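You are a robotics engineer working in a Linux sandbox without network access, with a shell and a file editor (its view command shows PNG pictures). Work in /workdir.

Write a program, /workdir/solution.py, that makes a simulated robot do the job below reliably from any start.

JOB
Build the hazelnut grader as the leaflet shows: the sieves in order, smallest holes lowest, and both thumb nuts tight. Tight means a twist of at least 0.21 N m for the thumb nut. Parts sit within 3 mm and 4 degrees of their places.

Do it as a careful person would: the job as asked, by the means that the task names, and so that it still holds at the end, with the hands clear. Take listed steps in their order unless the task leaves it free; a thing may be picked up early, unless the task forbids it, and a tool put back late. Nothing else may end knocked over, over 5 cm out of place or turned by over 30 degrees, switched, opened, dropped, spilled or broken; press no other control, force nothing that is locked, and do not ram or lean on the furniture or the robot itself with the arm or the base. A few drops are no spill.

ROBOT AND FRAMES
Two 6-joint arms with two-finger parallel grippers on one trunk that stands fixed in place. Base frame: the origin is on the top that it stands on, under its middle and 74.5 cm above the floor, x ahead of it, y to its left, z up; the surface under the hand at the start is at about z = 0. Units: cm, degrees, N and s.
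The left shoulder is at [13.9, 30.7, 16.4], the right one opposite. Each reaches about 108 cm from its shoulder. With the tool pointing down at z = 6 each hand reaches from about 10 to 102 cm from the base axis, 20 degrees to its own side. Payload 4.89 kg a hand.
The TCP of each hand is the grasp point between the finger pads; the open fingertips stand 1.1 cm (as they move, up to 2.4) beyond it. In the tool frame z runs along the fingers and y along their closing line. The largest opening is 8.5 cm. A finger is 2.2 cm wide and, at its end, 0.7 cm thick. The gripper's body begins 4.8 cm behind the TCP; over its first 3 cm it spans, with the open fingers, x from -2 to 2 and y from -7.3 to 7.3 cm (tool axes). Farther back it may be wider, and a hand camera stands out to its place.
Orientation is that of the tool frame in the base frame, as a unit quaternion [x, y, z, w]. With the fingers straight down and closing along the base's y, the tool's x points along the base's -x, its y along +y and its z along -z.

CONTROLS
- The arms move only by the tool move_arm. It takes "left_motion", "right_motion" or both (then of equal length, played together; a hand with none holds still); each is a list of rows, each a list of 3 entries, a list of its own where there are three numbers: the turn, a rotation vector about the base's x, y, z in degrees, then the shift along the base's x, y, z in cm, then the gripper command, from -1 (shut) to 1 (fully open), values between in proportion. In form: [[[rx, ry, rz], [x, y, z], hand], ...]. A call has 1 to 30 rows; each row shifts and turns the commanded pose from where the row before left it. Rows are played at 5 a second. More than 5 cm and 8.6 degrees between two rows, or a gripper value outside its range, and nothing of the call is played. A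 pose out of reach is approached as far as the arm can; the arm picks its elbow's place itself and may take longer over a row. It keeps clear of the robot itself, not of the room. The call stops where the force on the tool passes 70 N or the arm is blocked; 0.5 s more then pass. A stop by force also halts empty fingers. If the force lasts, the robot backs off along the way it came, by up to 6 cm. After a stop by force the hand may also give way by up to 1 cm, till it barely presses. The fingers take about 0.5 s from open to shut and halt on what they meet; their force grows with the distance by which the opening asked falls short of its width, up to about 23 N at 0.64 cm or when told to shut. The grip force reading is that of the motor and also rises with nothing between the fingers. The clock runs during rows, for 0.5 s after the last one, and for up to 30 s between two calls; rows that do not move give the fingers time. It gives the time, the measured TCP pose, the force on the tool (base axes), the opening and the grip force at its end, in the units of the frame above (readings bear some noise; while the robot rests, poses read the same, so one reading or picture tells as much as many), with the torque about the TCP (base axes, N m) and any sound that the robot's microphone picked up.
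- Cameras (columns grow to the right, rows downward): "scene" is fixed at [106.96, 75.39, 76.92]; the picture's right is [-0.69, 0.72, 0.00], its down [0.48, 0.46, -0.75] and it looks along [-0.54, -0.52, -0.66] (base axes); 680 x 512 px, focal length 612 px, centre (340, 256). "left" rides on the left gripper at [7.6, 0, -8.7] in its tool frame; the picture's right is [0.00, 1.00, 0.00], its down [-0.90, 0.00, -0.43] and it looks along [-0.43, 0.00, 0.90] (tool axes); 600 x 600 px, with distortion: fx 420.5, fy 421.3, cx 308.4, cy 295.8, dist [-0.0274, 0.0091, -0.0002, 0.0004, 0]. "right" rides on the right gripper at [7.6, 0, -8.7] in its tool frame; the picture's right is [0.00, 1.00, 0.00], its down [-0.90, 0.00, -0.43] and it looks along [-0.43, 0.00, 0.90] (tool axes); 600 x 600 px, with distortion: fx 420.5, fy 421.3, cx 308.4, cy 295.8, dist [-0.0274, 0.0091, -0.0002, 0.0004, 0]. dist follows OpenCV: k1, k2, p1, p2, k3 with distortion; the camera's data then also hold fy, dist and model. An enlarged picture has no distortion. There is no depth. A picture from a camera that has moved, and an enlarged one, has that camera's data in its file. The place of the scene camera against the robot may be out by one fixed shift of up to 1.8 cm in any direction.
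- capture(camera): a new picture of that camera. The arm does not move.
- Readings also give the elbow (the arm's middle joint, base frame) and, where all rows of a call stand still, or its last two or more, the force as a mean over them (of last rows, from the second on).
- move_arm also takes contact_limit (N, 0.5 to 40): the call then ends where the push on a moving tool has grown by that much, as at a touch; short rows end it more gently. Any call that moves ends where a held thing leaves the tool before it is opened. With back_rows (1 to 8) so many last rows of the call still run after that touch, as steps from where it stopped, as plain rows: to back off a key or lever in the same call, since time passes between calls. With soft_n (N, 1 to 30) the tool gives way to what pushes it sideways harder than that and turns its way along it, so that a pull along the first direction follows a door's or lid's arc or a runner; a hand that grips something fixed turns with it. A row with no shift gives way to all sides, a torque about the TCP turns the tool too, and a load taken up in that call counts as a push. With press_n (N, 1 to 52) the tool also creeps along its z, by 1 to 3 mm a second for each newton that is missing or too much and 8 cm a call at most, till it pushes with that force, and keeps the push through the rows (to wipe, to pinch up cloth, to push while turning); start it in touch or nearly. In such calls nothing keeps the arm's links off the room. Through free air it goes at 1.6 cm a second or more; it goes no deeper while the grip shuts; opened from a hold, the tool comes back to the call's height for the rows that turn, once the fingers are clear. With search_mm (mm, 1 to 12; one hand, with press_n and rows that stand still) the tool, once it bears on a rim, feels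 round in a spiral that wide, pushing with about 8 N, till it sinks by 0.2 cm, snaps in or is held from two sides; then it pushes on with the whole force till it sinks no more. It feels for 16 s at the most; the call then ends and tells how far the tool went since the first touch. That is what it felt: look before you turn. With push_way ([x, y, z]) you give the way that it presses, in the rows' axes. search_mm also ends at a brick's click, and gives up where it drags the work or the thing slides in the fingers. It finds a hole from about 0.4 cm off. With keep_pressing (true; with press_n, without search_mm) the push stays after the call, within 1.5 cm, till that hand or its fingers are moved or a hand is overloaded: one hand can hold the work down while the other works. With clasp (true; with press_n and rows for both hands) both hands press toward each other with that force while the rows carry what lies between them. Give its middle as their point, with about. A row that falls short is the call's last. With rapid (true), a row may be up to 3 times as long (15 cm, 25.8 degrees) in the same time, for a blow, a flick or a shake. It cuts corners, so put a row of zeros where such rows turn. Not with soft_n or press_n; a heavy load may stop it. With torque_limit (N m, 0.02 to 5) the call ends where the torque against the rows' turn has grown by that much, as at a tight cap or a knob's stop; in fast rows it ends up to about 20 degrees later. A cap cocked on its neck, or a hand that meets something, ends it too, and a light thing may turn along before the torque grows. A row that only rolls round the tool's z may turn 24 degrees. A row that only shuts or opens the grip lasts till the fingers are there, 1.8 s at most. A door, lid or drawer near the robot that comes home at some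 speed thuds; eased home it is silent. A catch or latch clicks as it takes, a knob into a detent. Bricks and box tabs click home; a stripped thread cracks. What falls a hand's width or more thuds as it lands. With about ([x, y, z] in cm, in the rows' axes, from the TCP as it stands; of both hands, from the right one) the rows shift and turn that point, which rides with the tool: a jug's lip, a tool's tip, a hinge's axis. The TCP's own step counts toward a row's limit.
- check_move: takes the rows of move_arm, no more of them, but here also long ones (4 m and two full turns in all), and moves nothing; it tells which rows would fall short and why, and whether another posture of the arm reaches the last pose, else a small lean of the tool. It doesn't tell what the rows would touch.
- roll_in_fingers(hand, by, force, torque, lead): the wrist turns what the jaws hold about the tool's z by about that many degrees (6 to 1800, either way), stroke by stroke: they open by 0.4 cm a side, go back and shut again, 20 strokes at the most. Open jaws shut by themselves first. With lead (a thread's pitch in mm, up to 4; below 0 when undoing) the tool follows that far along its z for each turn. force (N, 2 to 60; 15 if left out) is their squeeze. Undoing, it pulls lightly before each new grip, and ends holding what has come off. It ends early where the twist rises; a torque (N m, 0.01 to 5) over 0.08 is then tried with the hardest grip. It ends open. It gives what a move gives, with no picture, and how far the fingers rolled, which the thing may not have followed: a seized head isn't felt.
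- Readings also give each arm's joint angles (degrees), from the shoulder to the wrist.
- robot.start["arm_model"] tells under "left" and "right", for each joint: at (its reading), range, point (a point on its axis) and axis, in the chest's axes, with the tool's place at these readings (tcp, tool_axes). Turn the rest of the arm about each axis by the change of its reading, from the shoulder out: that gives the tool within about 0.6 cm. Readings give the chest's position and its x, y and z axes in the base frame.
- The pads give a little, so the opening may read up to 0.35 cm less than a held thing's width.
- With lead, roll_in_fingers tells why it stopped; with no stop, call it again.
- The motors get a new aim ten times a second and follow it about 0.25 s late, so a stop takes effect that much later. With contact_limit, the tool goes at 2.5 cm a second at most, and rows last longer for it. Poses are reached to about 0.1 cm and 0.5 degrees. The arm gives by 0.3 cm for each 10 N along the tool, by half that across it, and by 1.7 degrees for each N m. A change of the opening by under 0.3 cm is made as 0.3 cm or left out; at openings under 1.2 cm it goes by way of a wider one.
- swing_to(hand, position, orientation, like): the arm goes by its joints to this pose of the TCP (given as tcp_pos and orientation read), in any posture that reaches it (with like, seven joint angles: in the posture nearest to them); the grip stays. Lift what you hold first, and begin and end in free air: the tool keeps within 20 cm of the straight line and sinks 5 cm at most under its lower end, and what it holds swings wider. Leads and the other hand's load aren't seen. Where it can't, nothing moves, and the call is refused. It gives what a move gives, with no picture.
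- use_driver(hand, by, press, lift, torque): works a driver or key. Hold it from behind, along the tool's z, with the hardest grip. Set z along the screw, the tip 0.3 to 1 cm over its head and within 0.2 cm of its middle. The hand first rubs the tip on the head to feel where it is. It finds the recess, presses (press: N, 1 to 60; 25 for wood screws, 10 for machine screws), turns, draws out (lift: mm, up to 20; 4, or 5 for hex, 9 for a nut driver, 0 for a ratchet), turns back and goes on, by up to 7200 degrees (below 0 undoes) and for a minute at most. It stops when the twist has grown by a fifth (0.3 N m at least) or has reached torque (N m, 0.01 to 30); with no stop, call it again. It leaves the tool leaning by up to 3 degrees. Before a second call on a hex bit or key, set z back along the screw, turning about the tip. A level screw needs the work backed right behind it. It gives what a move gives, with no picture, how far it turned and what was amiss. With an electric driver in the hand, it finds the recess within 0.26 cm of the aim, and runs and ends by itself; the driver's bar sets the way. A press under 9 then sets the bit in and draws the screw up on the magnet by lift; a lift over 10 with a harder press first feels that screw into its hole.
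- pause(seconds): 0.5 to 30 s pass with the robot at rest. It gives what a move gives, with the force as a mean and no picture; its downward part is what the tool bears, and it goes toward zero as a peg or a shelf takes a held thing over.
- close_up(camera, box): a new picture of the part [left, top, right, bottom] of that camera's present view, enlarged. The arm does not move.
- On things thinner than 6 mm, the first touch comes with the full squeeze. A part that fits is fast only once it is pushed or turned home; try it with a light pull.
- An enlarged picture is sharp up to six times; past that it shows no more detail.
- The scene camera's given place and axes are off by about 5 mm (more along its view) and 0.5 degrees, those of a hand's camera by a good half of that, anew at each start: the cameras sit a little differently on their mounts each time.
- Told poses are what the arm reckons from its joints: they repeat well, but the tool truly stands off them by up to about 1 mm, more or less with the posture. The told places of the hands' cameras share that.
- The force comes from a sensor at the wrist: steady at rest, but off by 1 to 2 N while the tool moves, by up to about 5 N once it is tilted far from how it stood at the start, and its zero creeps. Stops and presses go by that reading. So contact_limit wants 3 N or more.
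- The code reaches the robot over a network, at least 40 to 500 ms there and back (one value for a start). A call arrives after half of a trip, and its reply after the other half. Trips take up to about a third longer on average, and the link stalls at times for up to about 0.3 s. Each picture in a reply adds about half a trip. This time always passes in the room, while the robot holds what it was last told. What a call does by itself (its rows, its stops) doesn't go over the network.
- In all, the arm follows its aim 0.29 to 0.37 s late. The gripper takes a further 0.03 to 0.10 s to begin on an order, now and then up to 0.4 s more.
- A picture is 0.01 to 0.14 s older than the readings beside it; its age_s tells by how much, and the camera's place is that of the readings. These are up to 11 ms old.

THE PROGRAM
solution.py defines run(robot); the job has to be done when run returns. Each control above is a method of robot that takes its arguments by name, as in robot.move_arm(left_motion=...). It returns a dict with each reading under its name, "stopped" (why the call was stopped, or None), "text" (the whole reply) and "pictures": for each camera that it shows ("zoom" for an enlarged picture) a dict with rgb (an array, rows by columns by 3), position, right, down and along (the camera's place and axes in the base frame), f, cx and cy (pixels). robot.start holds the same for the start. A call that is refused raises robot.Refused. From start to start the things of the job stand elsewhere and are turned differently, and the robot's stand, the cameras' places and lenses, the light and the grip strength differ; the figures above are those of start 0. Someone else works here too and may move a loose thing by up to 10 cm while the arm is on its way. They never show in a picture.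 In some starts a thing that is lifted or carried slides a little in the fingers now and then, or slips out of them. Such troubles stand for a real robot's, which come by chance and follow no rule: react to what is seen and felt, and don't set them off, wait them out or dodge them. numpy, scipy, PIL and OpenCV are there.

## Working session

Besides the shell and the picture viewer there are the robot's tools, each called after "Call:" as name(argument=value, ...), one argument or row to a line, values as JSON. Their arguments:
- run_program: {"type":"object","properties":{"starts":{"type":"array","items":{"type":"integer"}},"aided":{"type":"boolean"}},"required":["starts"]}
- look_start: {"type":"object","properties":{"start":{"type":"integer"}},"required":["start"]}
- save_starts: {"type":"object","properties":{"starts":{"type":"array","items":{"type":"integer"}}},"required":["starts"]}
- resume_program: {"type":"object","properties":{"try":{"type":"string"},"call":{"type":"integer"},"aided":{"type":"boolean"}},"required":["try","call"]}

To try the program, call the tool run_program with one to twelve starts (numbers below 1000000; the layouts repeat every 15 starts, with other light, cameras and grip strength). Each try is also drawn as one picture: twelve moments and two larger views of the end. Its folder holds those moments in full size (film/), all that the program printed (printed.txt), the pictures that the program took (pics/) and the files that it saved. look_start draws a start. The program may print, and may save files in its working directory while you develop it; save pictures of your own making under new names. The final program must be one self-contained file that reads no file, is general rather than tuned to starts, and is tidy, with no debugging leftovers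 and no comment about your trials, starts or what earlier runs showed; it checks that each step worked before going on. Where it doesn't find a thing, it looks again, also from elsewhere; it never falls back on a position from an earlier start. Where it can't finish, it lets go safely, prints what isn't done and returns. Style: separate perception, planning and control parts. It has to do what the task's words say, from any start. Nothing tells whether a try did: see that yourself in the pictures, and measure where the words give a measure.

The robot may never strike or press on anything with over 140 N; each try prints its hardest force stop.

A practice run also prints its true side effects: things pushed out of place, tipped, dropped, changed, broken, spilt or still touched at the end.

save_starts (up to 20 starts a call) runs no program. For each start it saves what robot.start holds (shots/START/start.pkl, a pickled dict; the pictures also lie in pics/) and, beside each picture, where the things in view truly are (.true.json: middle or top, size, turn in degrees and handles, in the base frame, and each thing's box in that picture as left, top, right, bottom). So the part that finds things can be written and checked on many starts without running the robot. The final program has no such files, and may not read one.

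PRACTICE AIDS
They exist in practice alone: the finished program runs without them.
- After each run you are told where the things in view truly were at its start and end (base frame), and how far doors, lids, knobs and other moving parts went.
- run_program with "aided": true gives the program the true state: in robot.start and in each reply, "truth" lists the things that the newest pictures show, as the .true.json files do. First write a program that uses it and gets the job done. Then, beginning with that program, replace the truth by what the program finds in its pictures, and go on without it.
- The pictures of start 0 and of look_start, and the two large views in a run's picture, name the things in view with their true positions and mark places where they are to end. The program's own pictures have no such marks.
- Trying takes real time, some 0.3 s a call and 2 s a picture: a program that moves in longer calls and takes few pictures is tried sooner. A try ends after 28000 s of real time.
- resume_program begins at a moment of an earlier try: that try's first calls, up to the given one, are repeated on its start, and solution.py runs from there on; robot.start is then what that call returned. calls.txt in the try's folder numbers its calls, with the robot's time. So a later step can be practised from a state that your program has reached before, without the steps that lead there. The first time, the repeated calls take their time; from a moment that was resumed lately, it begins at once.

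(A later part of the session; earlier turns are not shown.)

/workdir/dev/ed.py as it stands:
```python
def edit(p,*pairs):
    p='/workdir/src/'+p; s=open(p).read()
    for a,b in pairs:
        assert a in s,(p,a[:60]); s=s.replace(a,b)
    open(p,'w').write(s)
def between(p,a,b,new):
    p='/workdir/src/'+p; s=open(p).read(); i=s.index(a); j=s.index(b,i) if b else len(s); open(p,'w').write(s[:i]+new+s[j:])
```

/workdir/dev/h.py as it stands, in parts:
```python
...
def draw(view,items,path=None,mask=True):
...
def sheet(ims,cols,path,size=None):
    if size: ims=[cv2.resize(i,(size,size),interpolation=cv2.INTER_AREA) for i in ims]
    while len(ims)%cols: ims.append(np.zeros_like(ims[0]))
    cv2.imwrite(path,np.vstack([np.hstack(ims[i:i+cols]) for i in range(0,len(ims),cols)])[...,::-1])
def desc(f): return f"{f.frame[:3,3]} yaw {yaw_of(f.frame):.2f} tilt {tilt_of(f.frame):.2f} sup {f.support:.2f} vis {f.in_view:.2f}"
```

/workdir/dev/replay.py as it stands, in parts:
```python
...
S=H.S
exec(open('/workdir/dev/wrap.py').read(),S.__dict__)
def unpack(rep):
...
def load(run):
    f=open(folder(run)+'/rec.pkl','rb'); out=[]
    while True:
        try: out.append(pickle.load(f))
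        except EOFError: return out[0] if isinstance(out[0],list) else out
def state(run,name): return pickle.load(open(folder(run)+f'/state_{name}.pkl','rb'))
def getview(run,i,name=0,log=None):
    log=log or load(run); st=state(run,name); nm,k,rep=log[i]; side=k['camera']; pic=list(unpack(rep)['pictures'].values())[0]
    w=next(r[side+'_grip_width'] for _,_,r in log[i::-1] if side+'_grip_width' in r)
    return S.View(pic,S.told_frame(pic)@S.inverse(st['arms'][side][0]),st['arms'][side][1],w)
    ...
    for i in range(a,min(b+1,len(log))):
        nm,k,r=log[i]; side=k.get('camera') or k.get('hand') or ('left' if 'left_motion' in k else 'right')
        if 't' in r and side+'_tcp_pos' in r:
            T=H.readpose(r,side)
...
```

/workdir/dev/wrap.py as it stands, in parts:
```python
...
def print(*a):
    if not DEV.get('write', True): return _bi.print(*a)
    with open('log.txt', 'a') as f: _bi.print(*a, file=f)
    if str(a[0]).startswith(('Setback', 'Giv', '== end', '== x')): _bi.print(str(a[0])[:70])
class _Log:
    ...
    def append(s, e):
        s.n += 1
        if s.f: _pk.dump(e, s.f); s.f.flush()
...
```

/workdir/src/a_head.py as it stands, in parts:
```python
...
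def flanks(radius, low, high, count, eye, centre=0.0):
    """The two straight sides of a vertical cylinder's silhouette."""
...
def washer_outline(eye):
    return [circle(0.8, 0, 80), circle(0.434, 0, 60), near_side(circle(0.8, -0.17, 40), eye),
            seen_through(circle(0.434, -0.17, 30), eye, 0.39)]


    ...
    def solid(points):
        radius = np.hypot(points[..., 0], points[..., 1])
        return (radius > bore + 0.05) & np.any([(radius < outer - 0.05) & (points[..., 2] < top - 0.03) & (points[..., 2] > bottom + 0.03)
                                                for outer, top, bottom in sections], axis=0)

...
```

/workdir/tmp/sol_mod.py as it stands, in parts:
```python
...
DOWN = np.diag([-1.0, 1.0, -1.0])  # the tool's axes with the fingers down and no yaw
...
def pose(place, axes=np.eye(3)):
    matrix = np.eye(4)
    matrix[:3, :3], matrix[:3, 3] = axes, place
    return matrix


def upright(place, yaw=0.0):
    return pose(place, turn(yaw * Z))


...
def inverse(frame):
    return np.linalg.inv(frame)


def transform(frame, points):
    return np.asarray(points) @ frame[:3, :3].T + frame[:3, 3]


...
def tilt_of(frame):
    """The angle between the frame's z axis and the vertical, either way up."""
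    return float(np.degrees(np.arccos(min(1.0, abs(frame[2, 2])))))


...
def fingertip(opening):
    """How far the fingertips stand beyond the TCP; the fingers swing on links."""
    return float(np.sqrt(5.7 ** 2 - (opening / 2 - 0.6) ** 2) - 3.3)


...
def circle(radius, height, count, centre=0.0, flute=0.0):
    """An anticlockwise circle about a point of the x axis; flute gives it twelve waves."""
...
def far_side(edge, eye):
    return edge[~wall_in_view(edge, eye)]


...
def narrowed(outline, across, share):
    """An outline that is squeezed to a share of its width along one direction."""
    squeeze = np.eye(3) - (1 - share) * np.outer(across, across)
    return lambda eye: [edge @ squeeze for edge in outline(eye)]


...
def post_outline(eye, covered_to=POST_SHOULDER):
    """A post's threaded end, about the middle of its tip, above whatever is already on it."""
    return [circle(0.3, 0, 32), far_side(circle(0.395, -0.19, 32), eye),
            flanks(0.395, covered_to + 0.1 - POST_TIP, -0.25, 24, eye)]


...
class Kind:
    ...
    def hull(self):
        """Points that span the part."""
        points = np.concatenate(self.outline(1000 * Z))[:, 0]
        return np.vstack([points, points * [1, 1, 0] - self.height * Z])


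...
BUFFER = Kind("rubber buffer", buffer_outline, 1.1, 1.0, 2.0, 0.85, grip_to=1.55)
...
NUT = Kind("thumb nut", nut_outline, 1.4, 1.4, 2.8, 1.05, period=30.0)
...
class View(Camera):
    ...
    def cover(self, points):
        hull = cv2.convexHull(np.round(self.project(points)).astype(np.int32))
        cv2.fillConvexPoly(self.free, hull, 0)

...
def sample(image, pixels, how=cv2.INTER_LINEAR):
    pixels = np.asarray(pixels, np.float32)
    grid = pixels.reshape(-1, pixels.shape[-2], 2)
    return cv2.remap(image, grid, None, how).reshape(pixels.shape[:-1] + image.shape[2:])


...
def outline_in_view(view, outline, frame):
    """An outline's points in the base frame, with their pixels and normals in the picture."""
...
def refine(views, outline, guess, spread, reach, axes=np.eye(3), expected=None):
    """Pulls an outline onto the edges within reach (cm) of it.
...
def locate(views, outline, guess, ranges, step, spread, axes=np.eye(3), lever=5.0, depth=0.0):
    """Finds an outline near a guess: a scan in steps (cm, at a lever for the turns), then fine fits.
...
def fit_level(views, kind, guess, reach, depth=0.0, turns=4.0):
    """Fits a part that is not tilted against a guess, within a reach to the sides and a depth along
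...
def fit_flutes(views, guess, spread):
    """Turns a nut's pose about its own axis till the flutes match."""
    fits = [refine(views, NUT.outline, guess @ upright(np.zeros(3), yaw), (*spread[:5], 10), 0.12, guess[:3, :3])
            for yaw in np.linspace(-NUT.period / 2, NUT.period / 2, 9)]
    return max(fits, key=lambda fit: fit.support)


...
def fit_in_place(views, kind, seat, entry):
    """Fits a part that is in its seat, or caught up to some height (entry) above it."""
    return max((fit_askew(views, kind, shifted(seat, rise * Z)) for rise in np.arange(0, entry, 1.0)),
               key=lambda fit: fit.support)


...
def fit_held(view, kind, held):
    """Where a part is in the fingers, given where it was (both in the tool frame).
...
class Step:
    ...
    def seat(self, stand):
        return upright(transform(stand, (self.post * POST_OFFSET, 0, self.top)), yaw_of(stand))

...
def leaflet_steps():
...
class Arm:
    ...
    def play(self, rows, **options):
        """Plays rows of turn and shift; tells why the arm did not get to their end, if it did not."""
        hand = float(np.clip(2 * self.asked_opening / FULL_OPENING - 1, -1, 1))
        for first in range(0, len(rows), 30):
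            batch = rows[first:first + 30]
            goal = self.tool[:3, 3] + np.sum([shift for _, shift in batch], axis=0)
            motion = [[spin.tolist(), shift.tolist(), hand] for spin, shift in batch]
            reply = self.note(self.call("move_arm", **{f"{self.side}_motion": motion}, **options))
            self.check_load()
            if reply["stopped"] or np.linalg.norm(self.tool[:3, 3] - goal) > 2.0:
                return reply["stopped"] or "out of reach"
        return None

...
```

View /workdir/tmp/a.png

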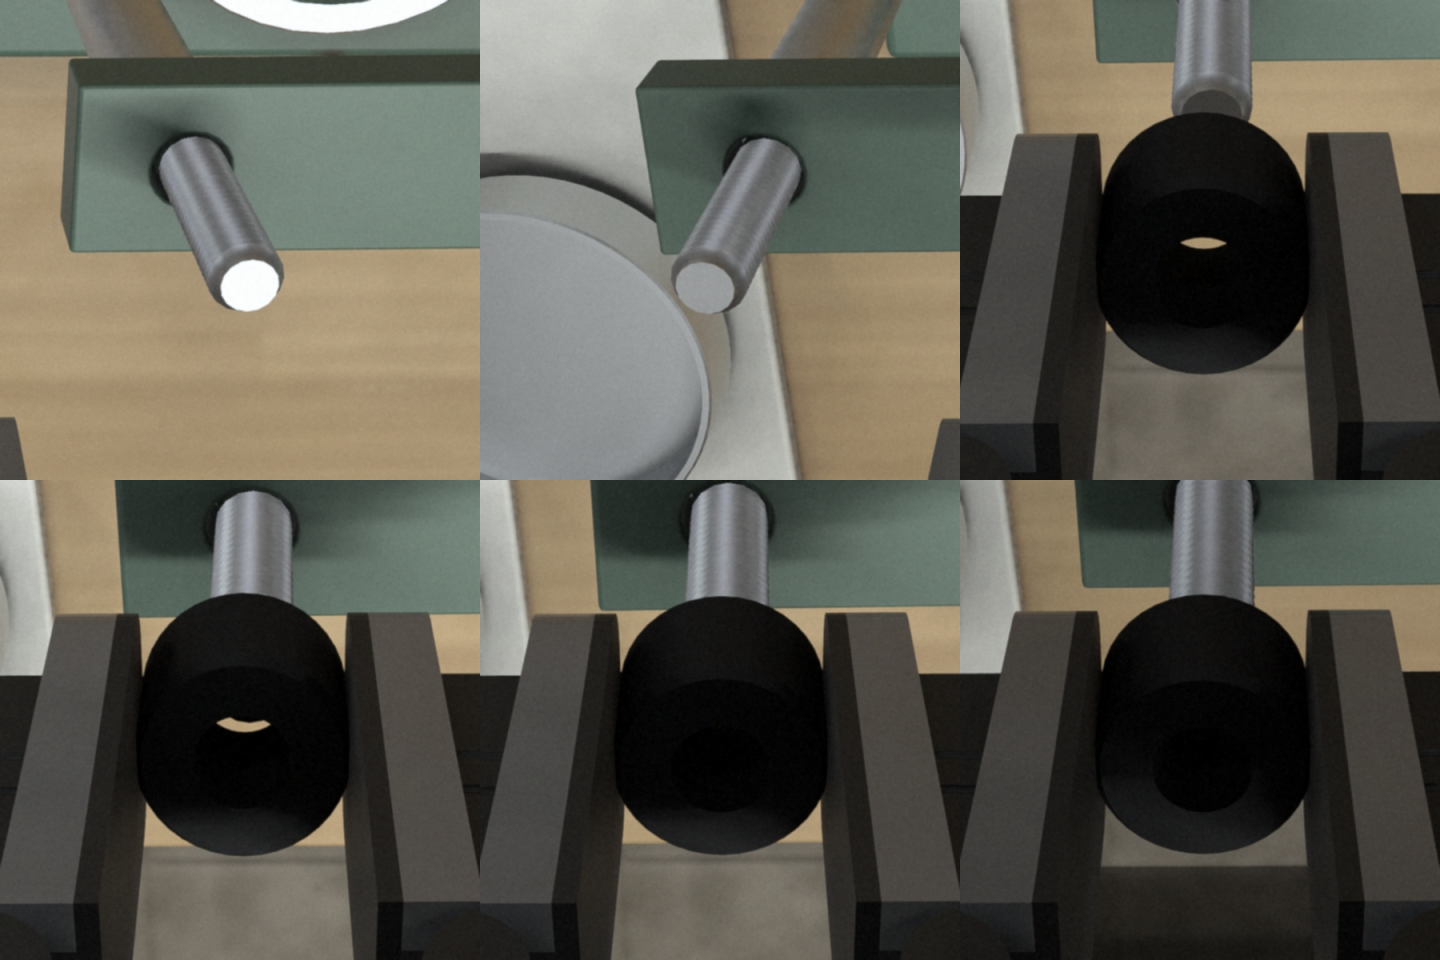

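```bash
cd /workdir; for s in 15 17 18 19 20 21 22 23 24 25; do echo "--- $s"; f=runs/014_start$s/log.txt; awk '/^== 9 /{p=1} p' $f | grep -E "down|Setb|==" | sed -e 's/ call.*//' | tr '\n' ';' | sed -e 's/   */ /g' | cut -c1-700; echo; done
```

```text
--- 15

--- 17
== 9; down [-0.05 -0.09 0.01] 0.6 True;== 10;Setback: the rubber buffer can't be made out in the fingers.;Setback: the rubber buffer can't be made out in the fingers.; self.set_down(arm, step, self.take(arm, part, step)); raise Setback(f"the {load.kind.name} can't be made out in the fingers");<run_path>.Setback: the rubber buffer can't be made out in the fingers;== x;

--- 18
== 9; down [-0.01 -0. 0.04] 0.3 True;== 10;Setback: the rubber buffer slipped out of the fingers.; down [-0.04 0.05 -0.06] 0.1 True;== 11; down [ 0.05 0.01 -0.05] 0.3 True;== 12; down [0.02 0.01 0.24] 0.2 True;== 13; down [-0.02 0.03 1.76] 0.2 True; down [-0.01 -0.03 0.32] 0.2 True;== 14; down [-0.02 0.02 0.77] 0.2 True;== 15; down [-0.02 0.02 0.74] 0.2 True;== 16;== end;

--- 19
== 9; down [-0. -0.01 -0. ] 0.2 True;== 10; down [ 0.05 -0.03 2.88] 0.0 True;Setback: the rubber buffer can't be made out in the fingers.; down [ 0.01 -0.06 -0.06] 0.1 True;== 11; down [ 0.02 -0.05 -0.07] 0.1 True;== 12; down [0.03 0.04 0.34] 0.0 True;== 13; down [ 0.02 -0.04 0.31] 0.0 True;== 14; down [0.01 0.01 0.62] 0.1 True;== 15;Setback: the left arm fell short: stopped in row 3 (left hand): the force on the tool passed its limit at 70 N (the readings are from after the stop); the commanded pose is now the measured one.;Setback: the left arm fell short: out of reach.; arm.travel(tool_down((*place, SURVEY_HEIGHT))); raise Setback(f"the {self.side} arm fell short: {stopped or 'out of reac

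--- 20

--- 21
== 9; down [-0.04 0. -0.06] 0.2 True;Setback: the clamp bar sits askew.;== 10; down [ 0.01 -0.02 3.05] 0.0 True;Setback: the rubber buffer can't be made out in the fingers.; down [-0.01 -0.08 0.01] 0.1 True;== 11; down [ 0.08 -0.06 -0.05] 0.2 True;== 12; down [0.03 0.04 0.44] 0.0 True;== 13; down [ 0.01 -0.02 1.74] 0.2 True; down [0.08 0.03 0.37] 0.2 True;== 14; down [ 0.04 -0.01 0.78] 0.0 True;== 15; down [ 0.02 -0.02 0.78] 0.0 True;== 16;== end;

--- 22

--- 23
== 9; down [-0.01 -0.05 -0.06] 0.1 True;== 10; down [-0.02 -0.04 2.87] 0.1 True; down [ 0. -0.03 -0.09] 0.3 True;== 11; down [-0. 0.01 -0.01] 0.3 True;== 12; down [-0.03 -0.06 0.3 ] 0.4 True;== 13; down [-0.03 0.03 0.37] 0.3 True;== 14; down [-0.01 -0.06 0.73] 0.2 True;== 15; down [-0.01 -0.05 0.72] 0.3 True;== 16;== end;

--- 24
== 9; down [ 0.08 -0.01 -0.09] 0.8 True;== 10; down [-0.02 0.01 -0.02] 0.7 True;== 11; down [ 0.03 0.02 -0.09] 0.1 True;== 12; down [-0.01 -0.04 0.7 ] 0.2 True;== 13; down [-0.05 0.02 0.37] 0.2 True;== 14;Setback: the thumb nut slipped out of the fingers.; down [-0.04 0.02 0.73] 0.4 True;== 15; down [0.01 0.03 0.66] 0.2 True;== 16;== end;

--- 25
== 9; down [-0.07 -0.06 -0.05] 1.0 True;== 10; down [ 0. -0.08 -0.01] 0.1 True;== 11;Setback: the rubber buffer can't be made out in the fingers.; down [0.01 0.02 2.93] 0.3 True; down [-0.06 -0.07 2.93] 2.7 True;Setback: the rubber buffer can't be made out in the fingers.; self.set_down(arm, step, self.take(arm, part, step)); File "solution.py", line 1292, in set_down; raise Setback(f"the {load.kind.name} can't be made out in the fingers");<run_path>.Setback: the rubber buffer can't be made out in the fingers;== x;
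```

```bash
cd /workdir; cat > dev/v1.py <<'E'
import sys; sys.path.insert(0,'/workdir/dev')
from replay import *
from sol_mod import *
log=load('15_0'); G=lambda i:getview('15_0',i,0,log)
st=state('15_0',0); print(inverse(st['arms']['left'][0])@st['arms']['left'][1])
g=upright((45.9,7.7,26.1)); ol=lambda eye: post_outline(eye,23.1)
ims=[]
for a,b in ((84,86),(95,97),(106,108)):
    f=locate([G(a),G(b)],ol,g,(.6,.6,.2,0,0,0),.05,(1,1,.3,0,0,0)); print(a,b,H.desc(f))
    for i in (b+2,b+6):
        v=G(i); held=inverse(v.tool)@upright(v.tool[:3,3]+[0,0,-1.5]); held[:3,:3]=np.diag([-1,1,-1.]); held[:3,3]=[0,0,1.5]
        h=fit_held(v,BUFFER,held); v2=G(i); v2.cover(transform(v.tool@h.frame,1.03*BUFFER.hull()))
        p=refine([v2],ol,f.frame,(.3,.3,0,0,0,0),.15)
        print('  ',i,'held',H.desc(h),'world',(v.tool@h.frame)[:3,3],'post',H.desc(p), 'tool', v.tool[:3,3])
        ims.append(H.draw(v,[(ol,f.frame),(narrowed(BUFFER.outline,h.frame[1,:3],v.opening/2),v.tool@h.frame)],mask=False))
H.sheet(ims,3,'/workdir/tmp/a.png',500)
E
python dev/v1.py
```

```text
(no output)
```

View /workdir/tmp/a.png

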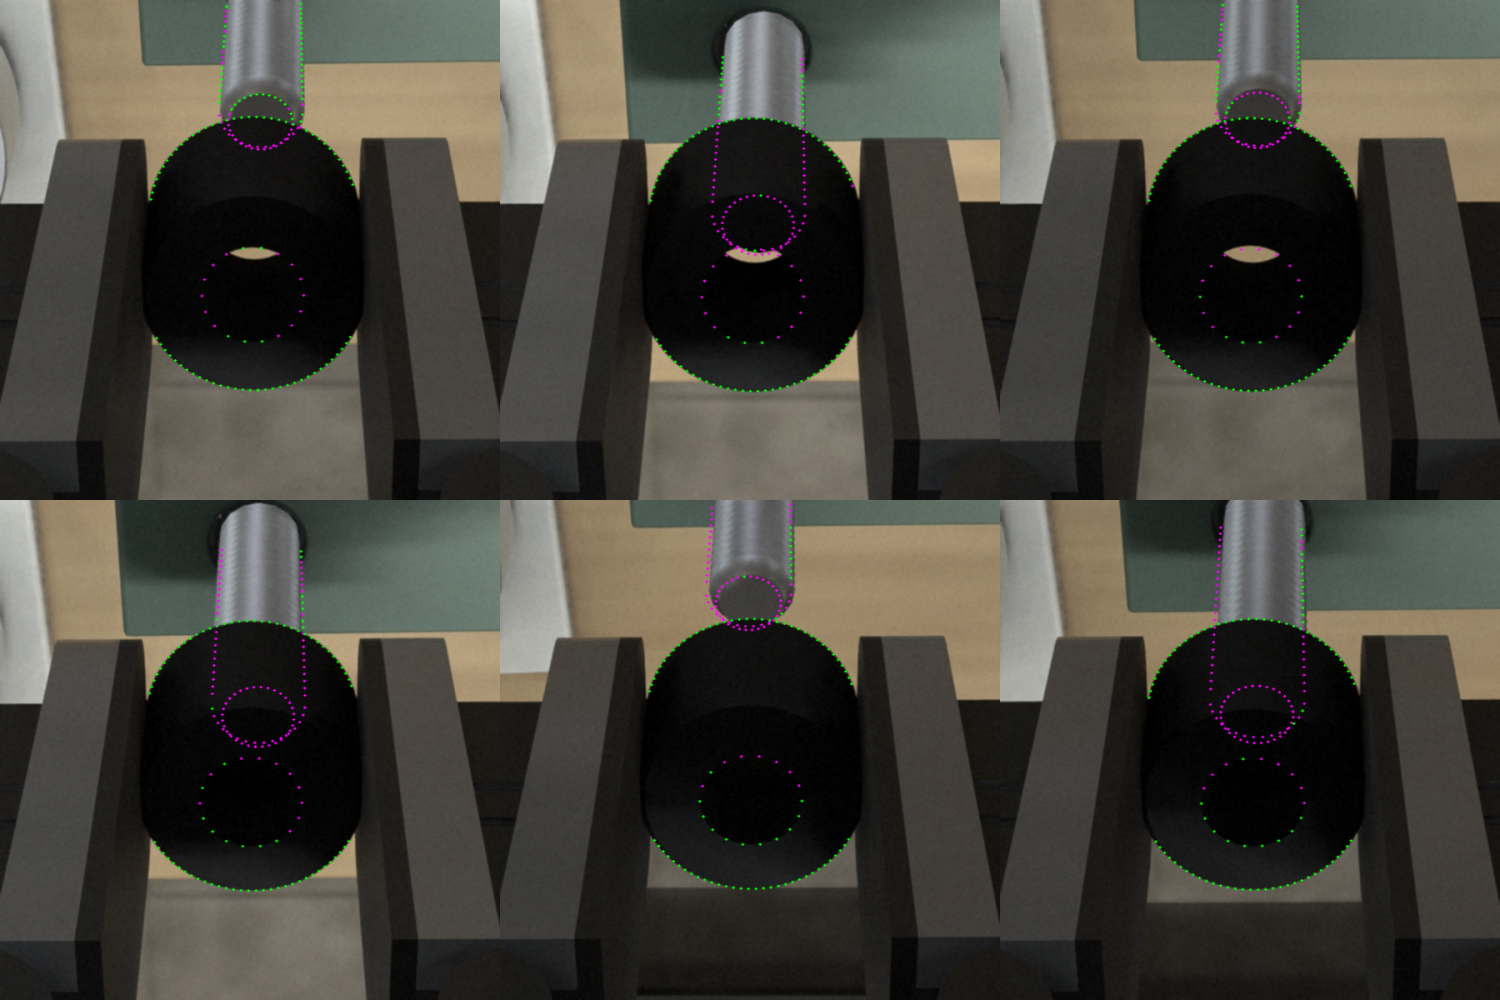

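```bash
cd /workdir; tail -14 tmp/log.txt; sed -i "s/^exec(open('\/workdir\/dev\/wrap.py').read(),S.__dict__)/exec(open('\/workdir\/dev\/wrap.py').read(),S.__dict__); S.DEV['write']=False/" dev/replay.py; grep -n "exec" dev/replay.py
```

```text
[[ 1.    -0.007  0.002  0.175]
 [ 0.007  1.     0.001 -0.135]
 [-0.002 -0.001  1.    -0.239]
 [ 0.     0.     0.     1.   ]]
84 86 [45.973  7.803 26.044] yaw 0.00 tilt 0.00 sup 0.74 vis 1.00
   88 held [0.004 0.014 1.5  ] yaw 180.00 tilt 0.00 sup 0.83 vis 0.68 world [45.88   7.784 28.789] post [45.968  7.815 26.044] yaw 0.00 tilt 0.00 sup 0.96 vis 0.53 tool [45.883  7.786 30.289]
   92 held [-0.009  0.013  1.5  ] yaw -180.00 tilt 0.00 sup 0.82 vis 0.68 world [45.931  7.778 27.068] post [46.005  7.809 26.044] yaw 0.00 tilt 0.00 sup 0.90 vis 0.21 tool [45.921  7.78  28.568]
95 97 [45.985  7.805 26.031] yaw 0.00 tilt 0.00 sup 0.72 vis 1.00
   99 held [-0.006  0.014  1.5  ] yaw 180.00 tilt 0.00 sup 0.85 vis 0.68 world [45.955  7.785 28.721] post [45.947  7.819 26.031] yaw 0.00 tilt 0.00 sup 0.98 vis 0.55 tool [45.947  7.782 30.221]
   103 held [-0.016  0.014  1.432] yaw -180.00 tilt 4.15 sup 0.91 vis 0.69 world [46.047  7.76  27.102] post [46.013  7.776 26.031] yaw 0.00 tilt 0.00 sup 1.00 vis 0.24 tool [46.029  7.755 28.534]
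106 108 [45.955  7.783 26.072] yaw 0.00 tilt 0.00 sup 0.72 vis 1.00
   110 held [-0.013  0.014  1.427] yaw 180.00 tilt 4.20 sup 0.92 vis 0.69 world [45.946  7.854 28.76 ] post [45.941  7.815 26.072] yaw 0.00 tilt 0.00 sup 0.79 vis 0.54 tool [45.827  7.854 30.182]
   114 held [-0.03   0.013  1.428] yaw -180.00 tilt 5.18 sup 0.90 vis 0.68 world [45.985  7.766 27.111] post [45.944  7.817 26.072] yaw 0.00 tilt 0.00 sup 0.89 vis 0.28 tool [45.849  7.767 28.533]
7:exec(open('/workdir/dev/wrap.py').read(),S.__dict__); S.DEV['write']=False
```

```bash
cd /workdir; cat > dev/v1.py <<'E'
import sys; sys.path.insert(0,'/workdir/dev')
from replay import *
from sol_mod import *
ims=[]
for run in ('15_0','15_2','15_3'):
    log=load(run); i=max(k for k,e in enumerate(log) if e[0]=='close_up'); v=getview(run,i,0,log); st=state(run,'n')
    step=leaflet_steps()[14]; seat=step.seat(st['stand'])
    f=fit_in_place([v],NUT,seat,step.entry); g=refine([v],NUT.outline,seat,(.3,.3,.05,0,0,0),.2); g=fit_flutes([v],g.frame,(.3,.3,.05,0,0))
    print(run,i,seat[:3,3],H.desc(f),'|',H.desc(g))
    ims+=[H.draw(v,[(NUT.outline,f.frame)],mask=False),H.draw(v,[(NUT.outline,g.frame)],mask=False)]
H.sheet(ims[0::2]+ims[1::2],3,'/workdir/tmp/a.png',480)
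E
python dev/v1.py
```

```text
15_0 264 [45.792  7.823 25.77 ] [46.148  7.668 25.327] yaw 78.25 tilt 2.03 sup 0.67 vis 1.00 | [45.875  7.739 25.744] yaw 78.09 tilt 0.00 sup 0.68 vis 1.00
15_2 180 [46.927  7.523 25.77 ] [47.091  7.441 25.245] yaw 79.82 tilt 1.99 sup 0.71 vis 1.00 | [46.789  7.48  25.745] yaw 80.48 tilt 0.00 sup 0.76 vis 1.00
15_3 175 [46.042  7.475 25.77 ] [46.255  7.39  25.27 ] yaw 102.72 tilt 1.97 sup 0.71 vis 1.00 | [45.981  7.466 25.752] yaw 73.55 tilt 0.00 sup 0.77 vis 1.00
```

View /workdir/tmp/a.png

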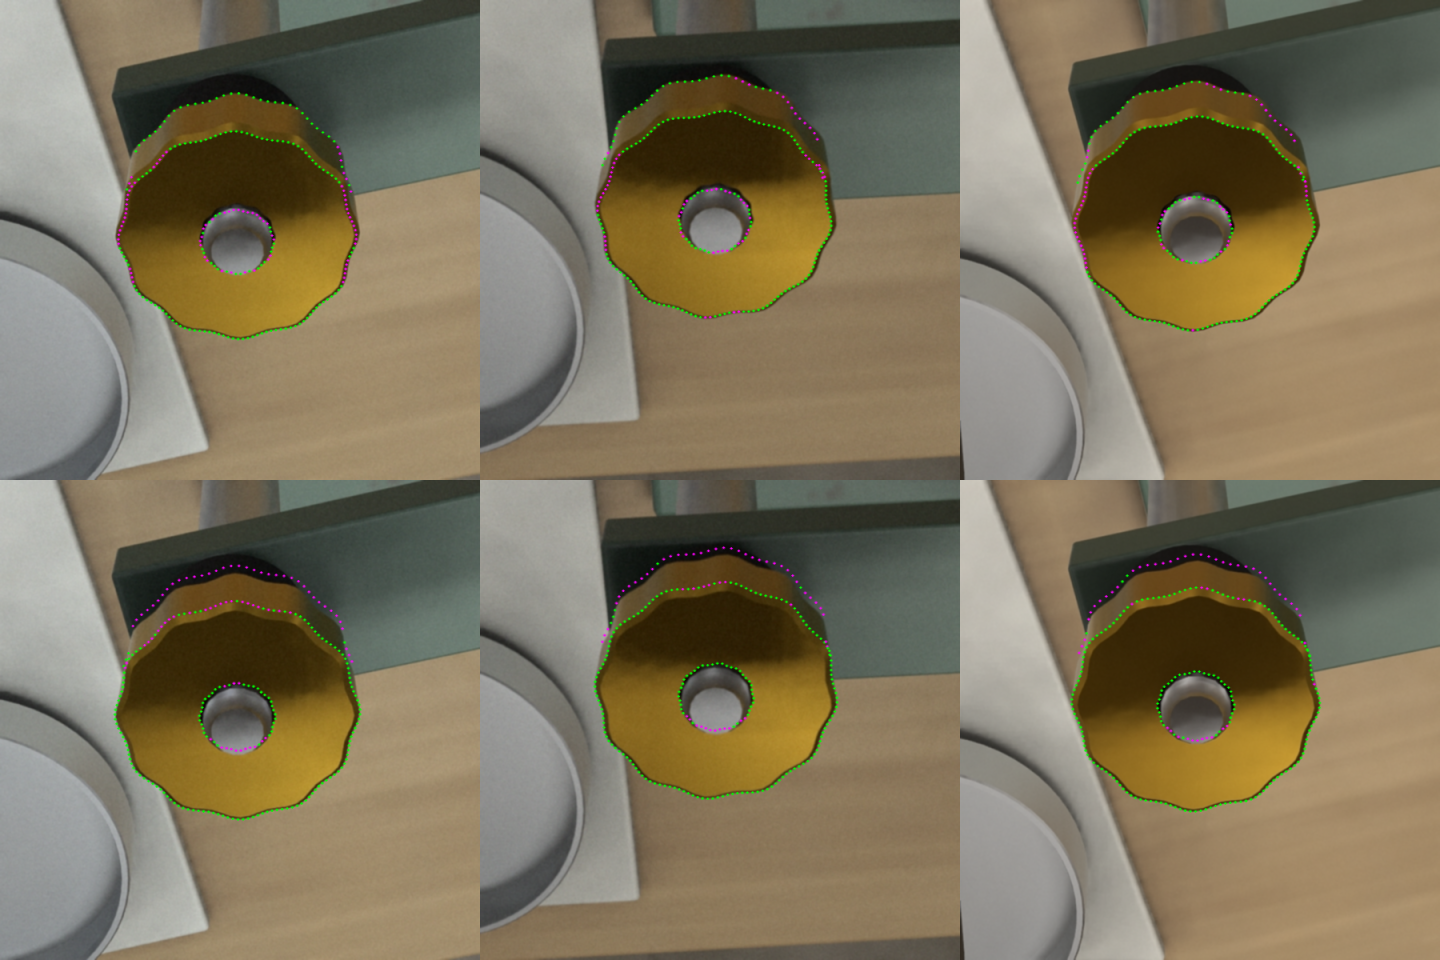

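```bash
cd /workdir; cat > dev/v1.py <<'E'
import sys; sys.path.insert(0,'/workdir/dev')
from replay import *
from sol_mod import *
# radial/height profile of edges of the nut, from views with known pose
sets=[]
for run in ('15_0','15_2','15_3'):
    log=load(run); i=max(k for k,e in enumerate(log) if e[0]=='close_up'); v=getview(run,i,0,log); st=state(run,'n')
    seat=leaflet_steps()[14].seat(st['stand']); seat[2,3]=25.73
    ol=lambda eye:[far_side(circle(1.403,-.075,144,flute=.022),eye),circle(.435,0,48,flute=.022)]
    f=max((refine([v],ol,seat@upright(np.zeros(3),y),(.3,.3,.01,0,0,10),.2) for y in range(0,30,4)),key=lambda f:f.support)
    sets.append((v,f.frame)); print(H.desc(f))
def prof(v,frame,mk,vals):
    out=[]
    for x in vals:
        pts,px,n=outline_in_view(v,lambda eye:[mk(x,eye)],frame)
        a=sample(v.image,px+1.0*n); b=sample(v.image,px-1.0*n); out.append(np.median(np.linalg.norm(a-b,axis=1)))
    return np.array(out)
def mid(e,eye):
    d=eye[:2]/np.linalg.norm(eye[:2]); return e[(e[:,0,:2]@d)/np.linalg.norm(e[:,0,:2],axis=1)>.7]
for name,mk,vals in (('near z',lambda z,eye:mid(circle(1.403,z,144,flute=.022),eye),np.arange(0.2,-1.4,-.025)),
   ('near r',lambda r,eye:mid(circle(r,0,144,flute=.022),eye),np.arange(1.2,1.55,.0125)),
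   ('far r',lambda r,eye:mid(circle(r,0,144,flute=.022),-eye),np.arange(1.2,1.55,.0125))):
    for v,f in sets:
        p=prof(v,f,mk,vals); print(name,[(round(float(vals[k]),3),int(p[k])) for k in range(1,len(p)-1) if p[k]>=p[k-1] and p[k]>p[k+1] and p[k]>5])
E
python dev/v1.py
```

```text
[45.878  7.74  25.73 ] yaw 107.26 tilt 0.00 sup 0.89 vis 1.00
[46.795  7.477 25.73 ] yaw 80.65 tilt 0.00 sup 0.91 vis 1.00
[45.992  7.462 25.73 ] yaw 103.35 tilt 0.00 sup 0.91 vis 1.00
near z [(-0.025, 20), (-0.9, 64)]
near z [(-0.05, 12), (-0.925, 48)]
near z [(0.175, 46), (-0.075, 23), (-0.95, 66)]
near r [(1.312, 33), (1.412, 20)]
near r [(1.325, 23), (1.425, 11)]
near r [(1.337, 51), (1.425, 20)]
far r [(1.325, 77), (1.362, 93)]
far r [(1.325, 56), (1.362, 72)]
far r [(1.325, 83), (1.362, 112)]
```

```bash
cd /workdir; cat > dev/v2.py <<'E'
import sys; sys.path.insert(0,'/workdir/dev')
from replay import *
from sol_mod import *
log=load('15_8'); ims=[]
for i in range(52,len(log)):
    if log[i][0]=='close_up': ims.append(np.clip(getview('15_8',i,0,log).image,0,255).astype(np.uint8)); print(i)
H.sheet(ims[-6:],3,'/workdir/tmp/a.png',400)
E
python dev/v2.py | tr '\n' ' '; python dev/replay.py 15_8 58 70 | cut -c1-170
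```

```text
52 54 56 69 71 74 58 move_ l 116.8 [62.0, 42.98, 33.01] yaw -0.6 tilt 0.1 w 4.6 F [-0.1, 0.5, 0.1] T [-0.09, -0.03, -0.02] 
59 move_ l 121.4 [61.36, 38.85, 7.62] yaw -29.8 tilt 35.2 w 4.6 F [-0.4, 0.7, -0.3] T [-0.07, -0.08, -0.06] 
60 move_ l 123.4 [61.35, 38.86, 6.18] yaw -29.8 tilt 35.2 w 4.6 F [-0.1, 0.4, -0.3] T [-0.04, -0.05, -0.04] 
61 move_ l 126.3 [61.39, 38.86, 3.81] yaw -29.8 tilt 35.2 w 4.6 F [-0.9, 0.9, 0.1] T [-0.08, -0.11, -0.05] stopped in row 10 (left hand): the force on the tool changed
62 move_ l 127.9 [61.39, 38.85, 3.82] yaw -29.8 tilt 35.2 w 2.6 F [-1.2, 0.7, 0.3] T [-0.09, -0.13, -0.04] 
63 move_ l 134.7 [53.83, 45.71, 33.04] yaw 57.7 tilt 27.1 w 2.6 F [0.0, 1.1, -0.7] T [-0.16, -0.04, 0.03] 
64 move_ l 139.8 [50.96, 48.25, 6.03] yaw 90.1 tilt 49.8 w 2.6 F [-1.5, 2.0, -2.6] T [-0.4, -0.19, 0.16] 
65 move_ l 143.0 [50.87, 48.11, 3.19] yaw 90.1 tilt 50.0 w 2.6 F [-0.6, 1.8, -0.4] T [-0.27, -0.16, 0.1] stopped in row 13 (left hand): the force on the tool changed
66 move_ l 144.7 [50.86, 48.11, 3.19] yaw 90.1 tilt 50.0 w 4.6 F [-1.0, 1.7, -1.2] T [-0.29, -0.16, 0.11] 
67 move_ l 148.1 [50.84, 48.05, 32.99] yaw 90.1 tilt 50.0 w 4.6 F [-1.4, 1.1, -2.0] T [-0.32, -0.19, 0.14] 
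68 move_ l 154.5 [50.85, 41.6, 9.1] yaw 0.1 tilt 0.1 w 4.6 F [0.2, 0.2, 0.9] T [-0.05, 0.02, 0.0] 
69 close_up l [352, 237, 472, 357]
70 move_ l 157.0 [50.85, 50.5, 9.11] yaw 0.1 tilt 0.1 w 4.6 F [-0.4, 0.4, 0.4] T [-0.07, -0.07, -0.01] 
```

View /workdir/tmp/a.png

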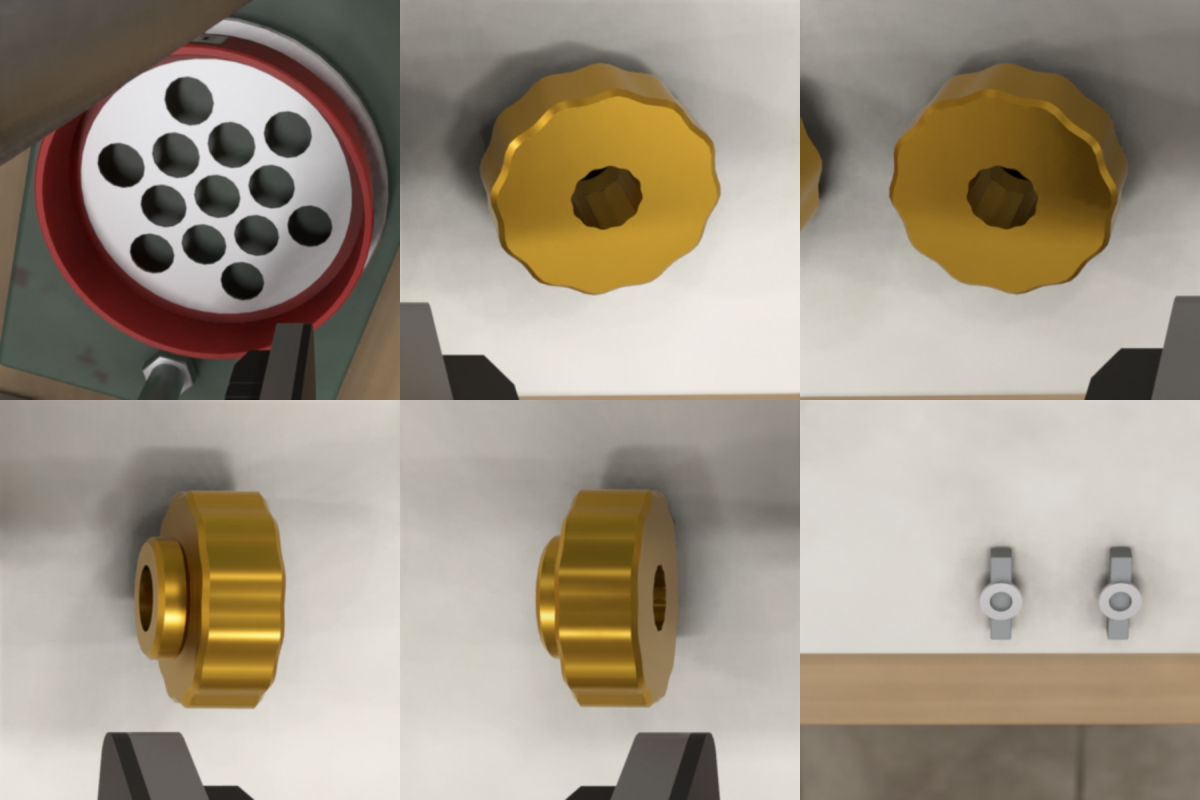

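```bash
cd /workdir; cat > dev/v2.py <<'E'
import sys; sys.path.insert(0,'/workdir/dev')
from replay import *
import re
for d in sorted(glob.glob('/workdir/runs/01[2-5]_*')):
    run=d.split('/')[-1].replace('start','')
    try: log=load(run)
    except Exception as e: continue
    last={}
    for i,(nm,k,r) in enumerate(log):
        if nm!='move_arm': continue
        s='left' if 'left_motion' in k else 'right'
        if r.get('stopped') and 'left the tool' in r['stopped']:
            p=last[s]; print(run,i,s,'from',p[s+'_tcp_pos'],'w',p[s+'_grip_width'],'to',r[s+'_tcp_pos'],r['stopped'][11:18],'rows',len(k[s+'_motion']), 'dt',round(r['t']-p['t'],1))
        last[s]=r
E
python dev/v2.py
```

```text
013_1 77 left from [61.86, 38.45, 5.54] w 2.8 to [61.88, 38.44, 15.72] row 4 ( rows 29 dt 2.3
014_15 80 right from [56.52, -8.82, 6.73] w 0.27 to [53.06, -2.28, 32.98] row 14  rows 25 dt 4.1
014_18 292 left from [62.37, 57.92, 5.45] w 1.83 to [53.47, 28.64, 32.97] row 22  rows 30 dt 5.5
014_24 420 left from [61.95, 38.62, 5.46] w 2.8 to [58.67, 31.29, 32.98] row 14  rows 29 dt 5.5
014_25 218 left from [55.67, 33.37, 6.73] w 0.41 to [54.12, 26.34, 33.04] row 13  rows 21 dt 4.7
014_25 398 left from [37.96, 33.41, 6.22] w 2.35 to [37.98, 33.38, 27.64] row 8 ( rows 24 dt 2.6
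015_10 85 left from [58.34, 50.8, 3.42] w 0.0 to [58.36, 50.85, 10.14] row 3 ( rows 13 dt 1.1
015_11 90 left from [58.35, 50.9, 3.3] w 0.0 to [58.39, 50.94, 8.62] row 2 ( rows 13 dt 1.4
015_9 43 left from [47.17, 43.82, 6.74] w 0.37 to [47.15, 43.78, 29.15] row 8 ( rows 27 dt 4.0
```

```bash
cd /workdir; cp -r src tmp/src_015; cat > tmp/p.py <<'E'
import sys; sys.path.insert(0,'/workdir/dev')
from ed import *
between('a_head.py','def buffer_outline(eye):','def washer_outline(eye):','')
between('a_head.py','def nut_outline(eye):','def post_outline(','''def in_sight(edge, eye, sections, bore, reaches):
    """The part of an edge whose lines of sight, at some distances from it, miss a turned solid.

    The solid has a bore, and sections that are rows of radius, top and bottom.
    """
    sight = (eye - edge[:, 0]) / np.linalg.norm(eye - edge[:, 0], axis=1, keepdims=True)
    points = edge[:, None, 0] + reaches[:, None] * sight[:, None]
    radius, height = np.hypot(points[..., 0], points[..., 1]), points[..., 2]
    inside = np.any([(radius < outer - 0.05) & (height < top - 0.03) & (height > bottom + 0.03)
                     for outer, top, bottom in sections], axis=0) & (radius > bore + 0.05)
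    return edge[~inside.any(axis=1)]


def buffer_outline(eye):
    """Black rubber shows little but its silhouette. This outline holds from any side."""
    edges = [circle(1.0, -0.075, 90), circle(1.0, -1.025, 90), flanks(1.0, -1.0, -0.1, 8, eye)]
    return [in_sight(np.concatenate(edges), eye, [(1.0, -0.05, -1.05)], 0.0, np.arange(-2.2, 2.2, 0.1))] + [
        circle(0.454, height, 18) for height, side in ((0.0, 1), (-1.1, -1)) if side * (eye[2] - height) > 0]


def nut_outline(eye):
    """A fluted disc with chamfers, on a hub. This outline holds from any side."""
    edges = [circle(radius, height, count, flute=0.022) for radius, height, count in
             ((1.403, -0.075, 120), (1.325, 0.0, 48), (0.435, 0.0, 48), (1.403, -0.925, 96), (1.325, -1.0, 48))]
    edges += [circle(0.8, -1.0, 40), circle(0.8, -1.33, 60), circle(0.435, -1.4, 36),
              flanks(1.403, -0.9, -0.1, 6, eye), flanks(0.8, -1.3, -1.05, 3, eye)]
    return [in_sight(np.concatenate(edges), eye, [(1.403, 0.0, -1.0), (0.8, 0.0, -1.4)], 0.435, np.arange(0.1, 3, 0.1))]


''')
E
python tmp/p.py; cat dev/fits.py
```

```text
# fits.py run [show calls...]: replays a try through the current code, listing the top-level fits
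from replay import *
run=sys.argv[1]; show=[int(a) for a in sys.argv[2:] if a.isdigit()]; quiet='q' in sys.argv
log=load(run)
class Fake:
    Refused=RuntimeError
    def __init__(s): s.i=0; s.start=unpack(log[0][2])
    def __getattr__(s,name):
        def f(**k):
            s.i+=1
            if s.i>=len(log) or (show and quiet and s.i>max(show)+1): raise KeyboardInterrupt
            assert log[s.i][0]==name,(s.i,name,log[s.i][0]); return unpack(log[s.i][2])
        return f
fake=Fake(); depth=[0]; ims={}
def spy(name,outl):
    fn=getattr(S,name)
    def g(*a,**k):
        depth[0]+=1; t=time.time()
        try: r=fn(*a,**k)
        finally: depth[0]-=1
        if depth[0]==0 and r is not None:
            views=a[0] if isinstance(a[0],list) else [a[0]]; fr=views[0].tool@r.frame if name=='fit_held' else r.frame
            o=outl(a,r); nm=getattr(a[1],'name',getattr(getattr(r,'kind',0),'name',getattr(o,'__name__','')))
            extra=' d '+str((r.frame[:3,3]-a[2][:3,3]).round(2))
            if not quiet or fake.i in show: print(fake.i,name[:8],nm[:9],r.frame[:3,3].round(2),'y%.1f t%.1f s%.2f v%.2f'%(S.yaw_of(fr),S.tilt_of(fr),r.support,getattr(r,'in_view',1)),extra,'%.1fs'%(time.time()-t))
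            if fake.i in show:
                for v in views: ims.setdefault((fake.i,id(v)),(v,[]))[1].append((o,fr))
        return r
    setattr(S,name,g)
spy('fit_askew',lambda a,r:a[1].outline); spy('locate',lambda a,r:a[1]); spy('fit_level',lambda a,r:a[1].outline); spy('fit_held',lambda a,r:a[1].outline); spy('identify',lambda a,r:r.kind.outline)
lp=S.likely_parts
def lp2(v,k):
    depth[0]+=1; t=time.time(); r=lp(v,k); depth[0]-=1
    if r and not quiet: print(fake.i,'likely',k.name,[(*f.frame[:2,3].round().astype(int).tolist(),round(f.support,2)) for f in r],'%.1fs'%(time.time()-t))
    if fake.i in show: ims.setdefault((fake.i,id(v)),(v,[]))[1].extend((k.outline,f.frame) for f in r)
    return r
S.likely_parts=lp2
cc=S.camera_correction
def cc2(*a):
    r=cc(*a); print('calibration',r[0][:3,3],S.turn_vector(r[0][:3,:3]),round(r[1],2)); return r
S.camera_correction=cc2
S.DEV['state']=log[0][1].get('state'); S.DEV['write']=False; S._mark=lambda b,r,n:quiet or print('==',n)
S._tb=type('T',(),{'format_exc':staticmethod(lambda:repr(sys.exc_info()[1]))})
if quiet: S.print=lambda *a:0
S.run(fake)
if ims: H.sheet([H.draw(v,it) for v,it in ims.values()],min(4,len(ims)),'/workdir/tmp/m.png',480 if len(ims)>3 else None)
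```

```bash
cd /workdir; cat > dev/v3.py <<'E'
import sys; sys.path.insert(0,'/workdir/dev')
from replay import *
from sol_mod import *
old={}; exec(compile(''.join(open(f).read() for f in sorted(glob.glob('/workdir/tmp/src_015/[ab]_*.py'))),'old','exec'),sys.modules.setdefault('oldm',type(sys)('oldm')).__dict__) if 0 else None
open('/workdir/tmp/oldm.py','w').write(''.join(open(f).read() for f in sorted(glob.glob('/workdir/tmp/src_015/[ab]_*.py')))); import oldm as O
ims=[]
for run in sys.argv[1:]:
    log=load(run); seen={}
    for i,(nm,k,r) in enumerate(log):
        if nm!='close_up' or k['camera']!='left': continue
        v=getview(run,i,0,log); z=v.tool[2,3]; w=v.opening; b=k['box']
        kind='BUFFER' if 1.7<w<1.9 or 3.7<w<3.9 else 'NUT' if 2.7<w<2.9 or 4.5<w<4.7 else None
        if not kind: continue
        held=w<3 and b[1]>270
        pair=w>3 and 7<z<9.5 and b[0]<200 and log[i-2][0]=='close_up'
        if not(held or pair) or seen.get((kind,held),0)>=2: continue
        seen[kind,held]=seen.get((kind,held),0)+1; out=[]
        for M in (O,S):
            K=getattr(M,kind)
            if held:
                h=pose([0,0,fingertip(K.grip_width)-K.grip_depth],DOWN); f=M.fit_held(v,K,h); fr=v.tool@f.frame
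            else:
                u=getview(run,i-2,0,log); g=upright([*(u.tool[:2,3]+v.tool[:2,3])/2,.8+K.height]); f=M.fit_level([u,v],K,g,.9,1.0); fr=f.frame
            out.append(f)
        print(run,i,kind,'held' if held else 'pair',out[0].frame[:3,3].round(2),'d',(out[1].frame[:3,3]-out[0].frame[:3,3]).round(2),'tilt %.1f %.1f sup %.2f %.2f'%(tilt_of(out[0].frame),tilt_of(out[1].frame),out[0].support,out[1].support))
        if seen[kind,held]==1: ims.append(H.draw(v,[(narrowed(K.outline,f.frame[1,:3],w/2) if held and kind=='BUFFER' else K.outline,fr)],mask=False))
H.sheet(ims[:8],4,'/workdir/tmp/a.png',400)
E
python dev/v3.py 15_0 14_24 14_25 14_17 14_23
```

```text
15_0 74 BUFFER pair [62.38 58.1   1.82] d [ 0. -0. -0.] tilt 0.0 0.0 sup 0.79 0.78
15_0 81 BUFFER held [-0.02  0.01  1.54] d [ 0. -0.  0.] tilt 0.0 0.0 sup 0.89 0.86
15_0 88 BUFFER held [-0.02  0.01  1.54] d [ 0.05  0.   -0.08] tilt 0.0 0.7 sup 0.78 0.85
15_0 143 BUFFER pair [56.37 58.11  1.82] d [ 0. -0. -0.] tilt 0.0 0.0 sup 0.79 0.77
15_0 197 NUT pair [61.97 31.63  2.08] d [-0. -0.  0.] tilt 0.0 0.0 sup 0.57 0.57
15_0 204 NUT held [-0.03  0.01  1.29] d [ 0. -0.  0.] tilt 0.0 0.0 sup 0.77 0.88
15_0 210 NUT held [-0.04  0.01  1.29] d [0. 0. 0.] tilt 0.0 0.0 sup 0.75 0.88
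14_24 308 BUFFER pair [62.48 58.05  1.85] d [-0.  0. -0.] tilt 0.0 0.0 sup 0.91 0.83
14_24 315 BUFFER held [0.03 0.09 1.54] d [ 0. -0. -0.] tilt 0.0 0.0 sup 0.93 0.89
14_24 322 BUFFER held [0.03 0.09 1.54] d [ 0. -0.  0.] tilt 0.0 0.0 sup 0.85 0.83
14_24 334 BUFFER pair [56.45 58.08  1.89] d [ 0.  0. -0.] tilt 0.0 0.0 sup 0.85 0.82
14_24 412 NUT pair [61.95 38.56  2.21] d [0.01 0.   0.  ] tilt 0.0 0.0 sup 0.68 0.64
14_24 419 NUT held [0.01 0.09 1.29] d [ 0. -0.  0.] tilt 0.0 0.0 sup 0.77 0.87
14_24 446 NUT pair [61.04 36.05  2.2 ] d [-0.01  0.    0.01] tilt 0.0 0.0 sup 0.63 0.59
14_24 453 NUT held [-0.05  0.09  1.29] d [-0.  0.  0.] tilt 0.0 0.0 sup 0.73 0.85
14_25 453 BUFFER pair [62.4  57.88  1.92] d [-0.  0. -0.] tilt 0.0 0.0 sup 1.00 0.95
14_25 460 BUFFER held [ 0.03 -0.09  1.44] d [ 0.01  0.   -0.01] tilt 0.4 0.4 sup 0.93 0.89
14_25 467 BUFFER held [ 0.03 -0.09  1.44] d [ 0.01  0.   -0.01] tilt 0.4 0.4 sup 0.81 0.79
14_25 479 BUFFER pair [56.37 57.85  1.96] d [-0.  0. -0.] tilt 0.0 0.0 sup 1.00 0.96
14_17 281 BUFFER pair [62.39 58.07  1.89] d [-0.  0. -0.] tilt 0.0 0.0 sup 0.99 0.94
14_17 288 BUFFER held [0.01 0.07 1.65] d [ 0.01  0.   -0.01] tilt 0.8 0.7 sup 0.84 0.82
14_17 329 BUFFER pair [62.27 58.19  1.9 ] d [-0. -0. -0.] tilt 0.0 0.0 sup 0.73 0.71
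14_17 336 BUFFER held [-0.02  0.07  1.54] d [0. 0. 0.] tilt 0.0 0.0 sup 0.81 0.80
14_23 305 BUFFER pair [62.39 58.06  1.86] d [ 0.  0. -0.] tilt 0.0 0.0 sup 0.83 0.80
14_23 312 BUFFER held [-0.08  0.    1.54] d [ 0. -0. -0.] tilt 0.0 0.0 sup 0.97 0.97
14_23 319 BUFFER held [-0.08  0.    1.54] d [ 0. -0.  0.] tilt 0.0 0.0 sup 0.82 0.82
14_23 342 BUFFER pair [56.39 58.06  1.91] d [-0.  0. -0.] tilt 0.0 0.0 sup 1.00 0.95
14_23 420 NUT pair [61.88 38.59  2.23] d [-0.   -0.    0.01] tilt 0.0 0.0 sup 0.65 0.64
14_23 427 NUT held [-0.03  0.    1.4 ] d [ 0.01 -0.   -0.02] tilt 0.1 0.2 sup 0.73 0.85
14_23 433 NUT held [0.04 0.   1.29] d [-0.06  0.    0.08] tilt 0.0 0.2 sup 0.67 0.89
14_23 458 NUT pair [61.9  31.58  2.2 ] d [-0. -0.  0.] tilt 0.0 0.0 sup 0.83 0.84
```

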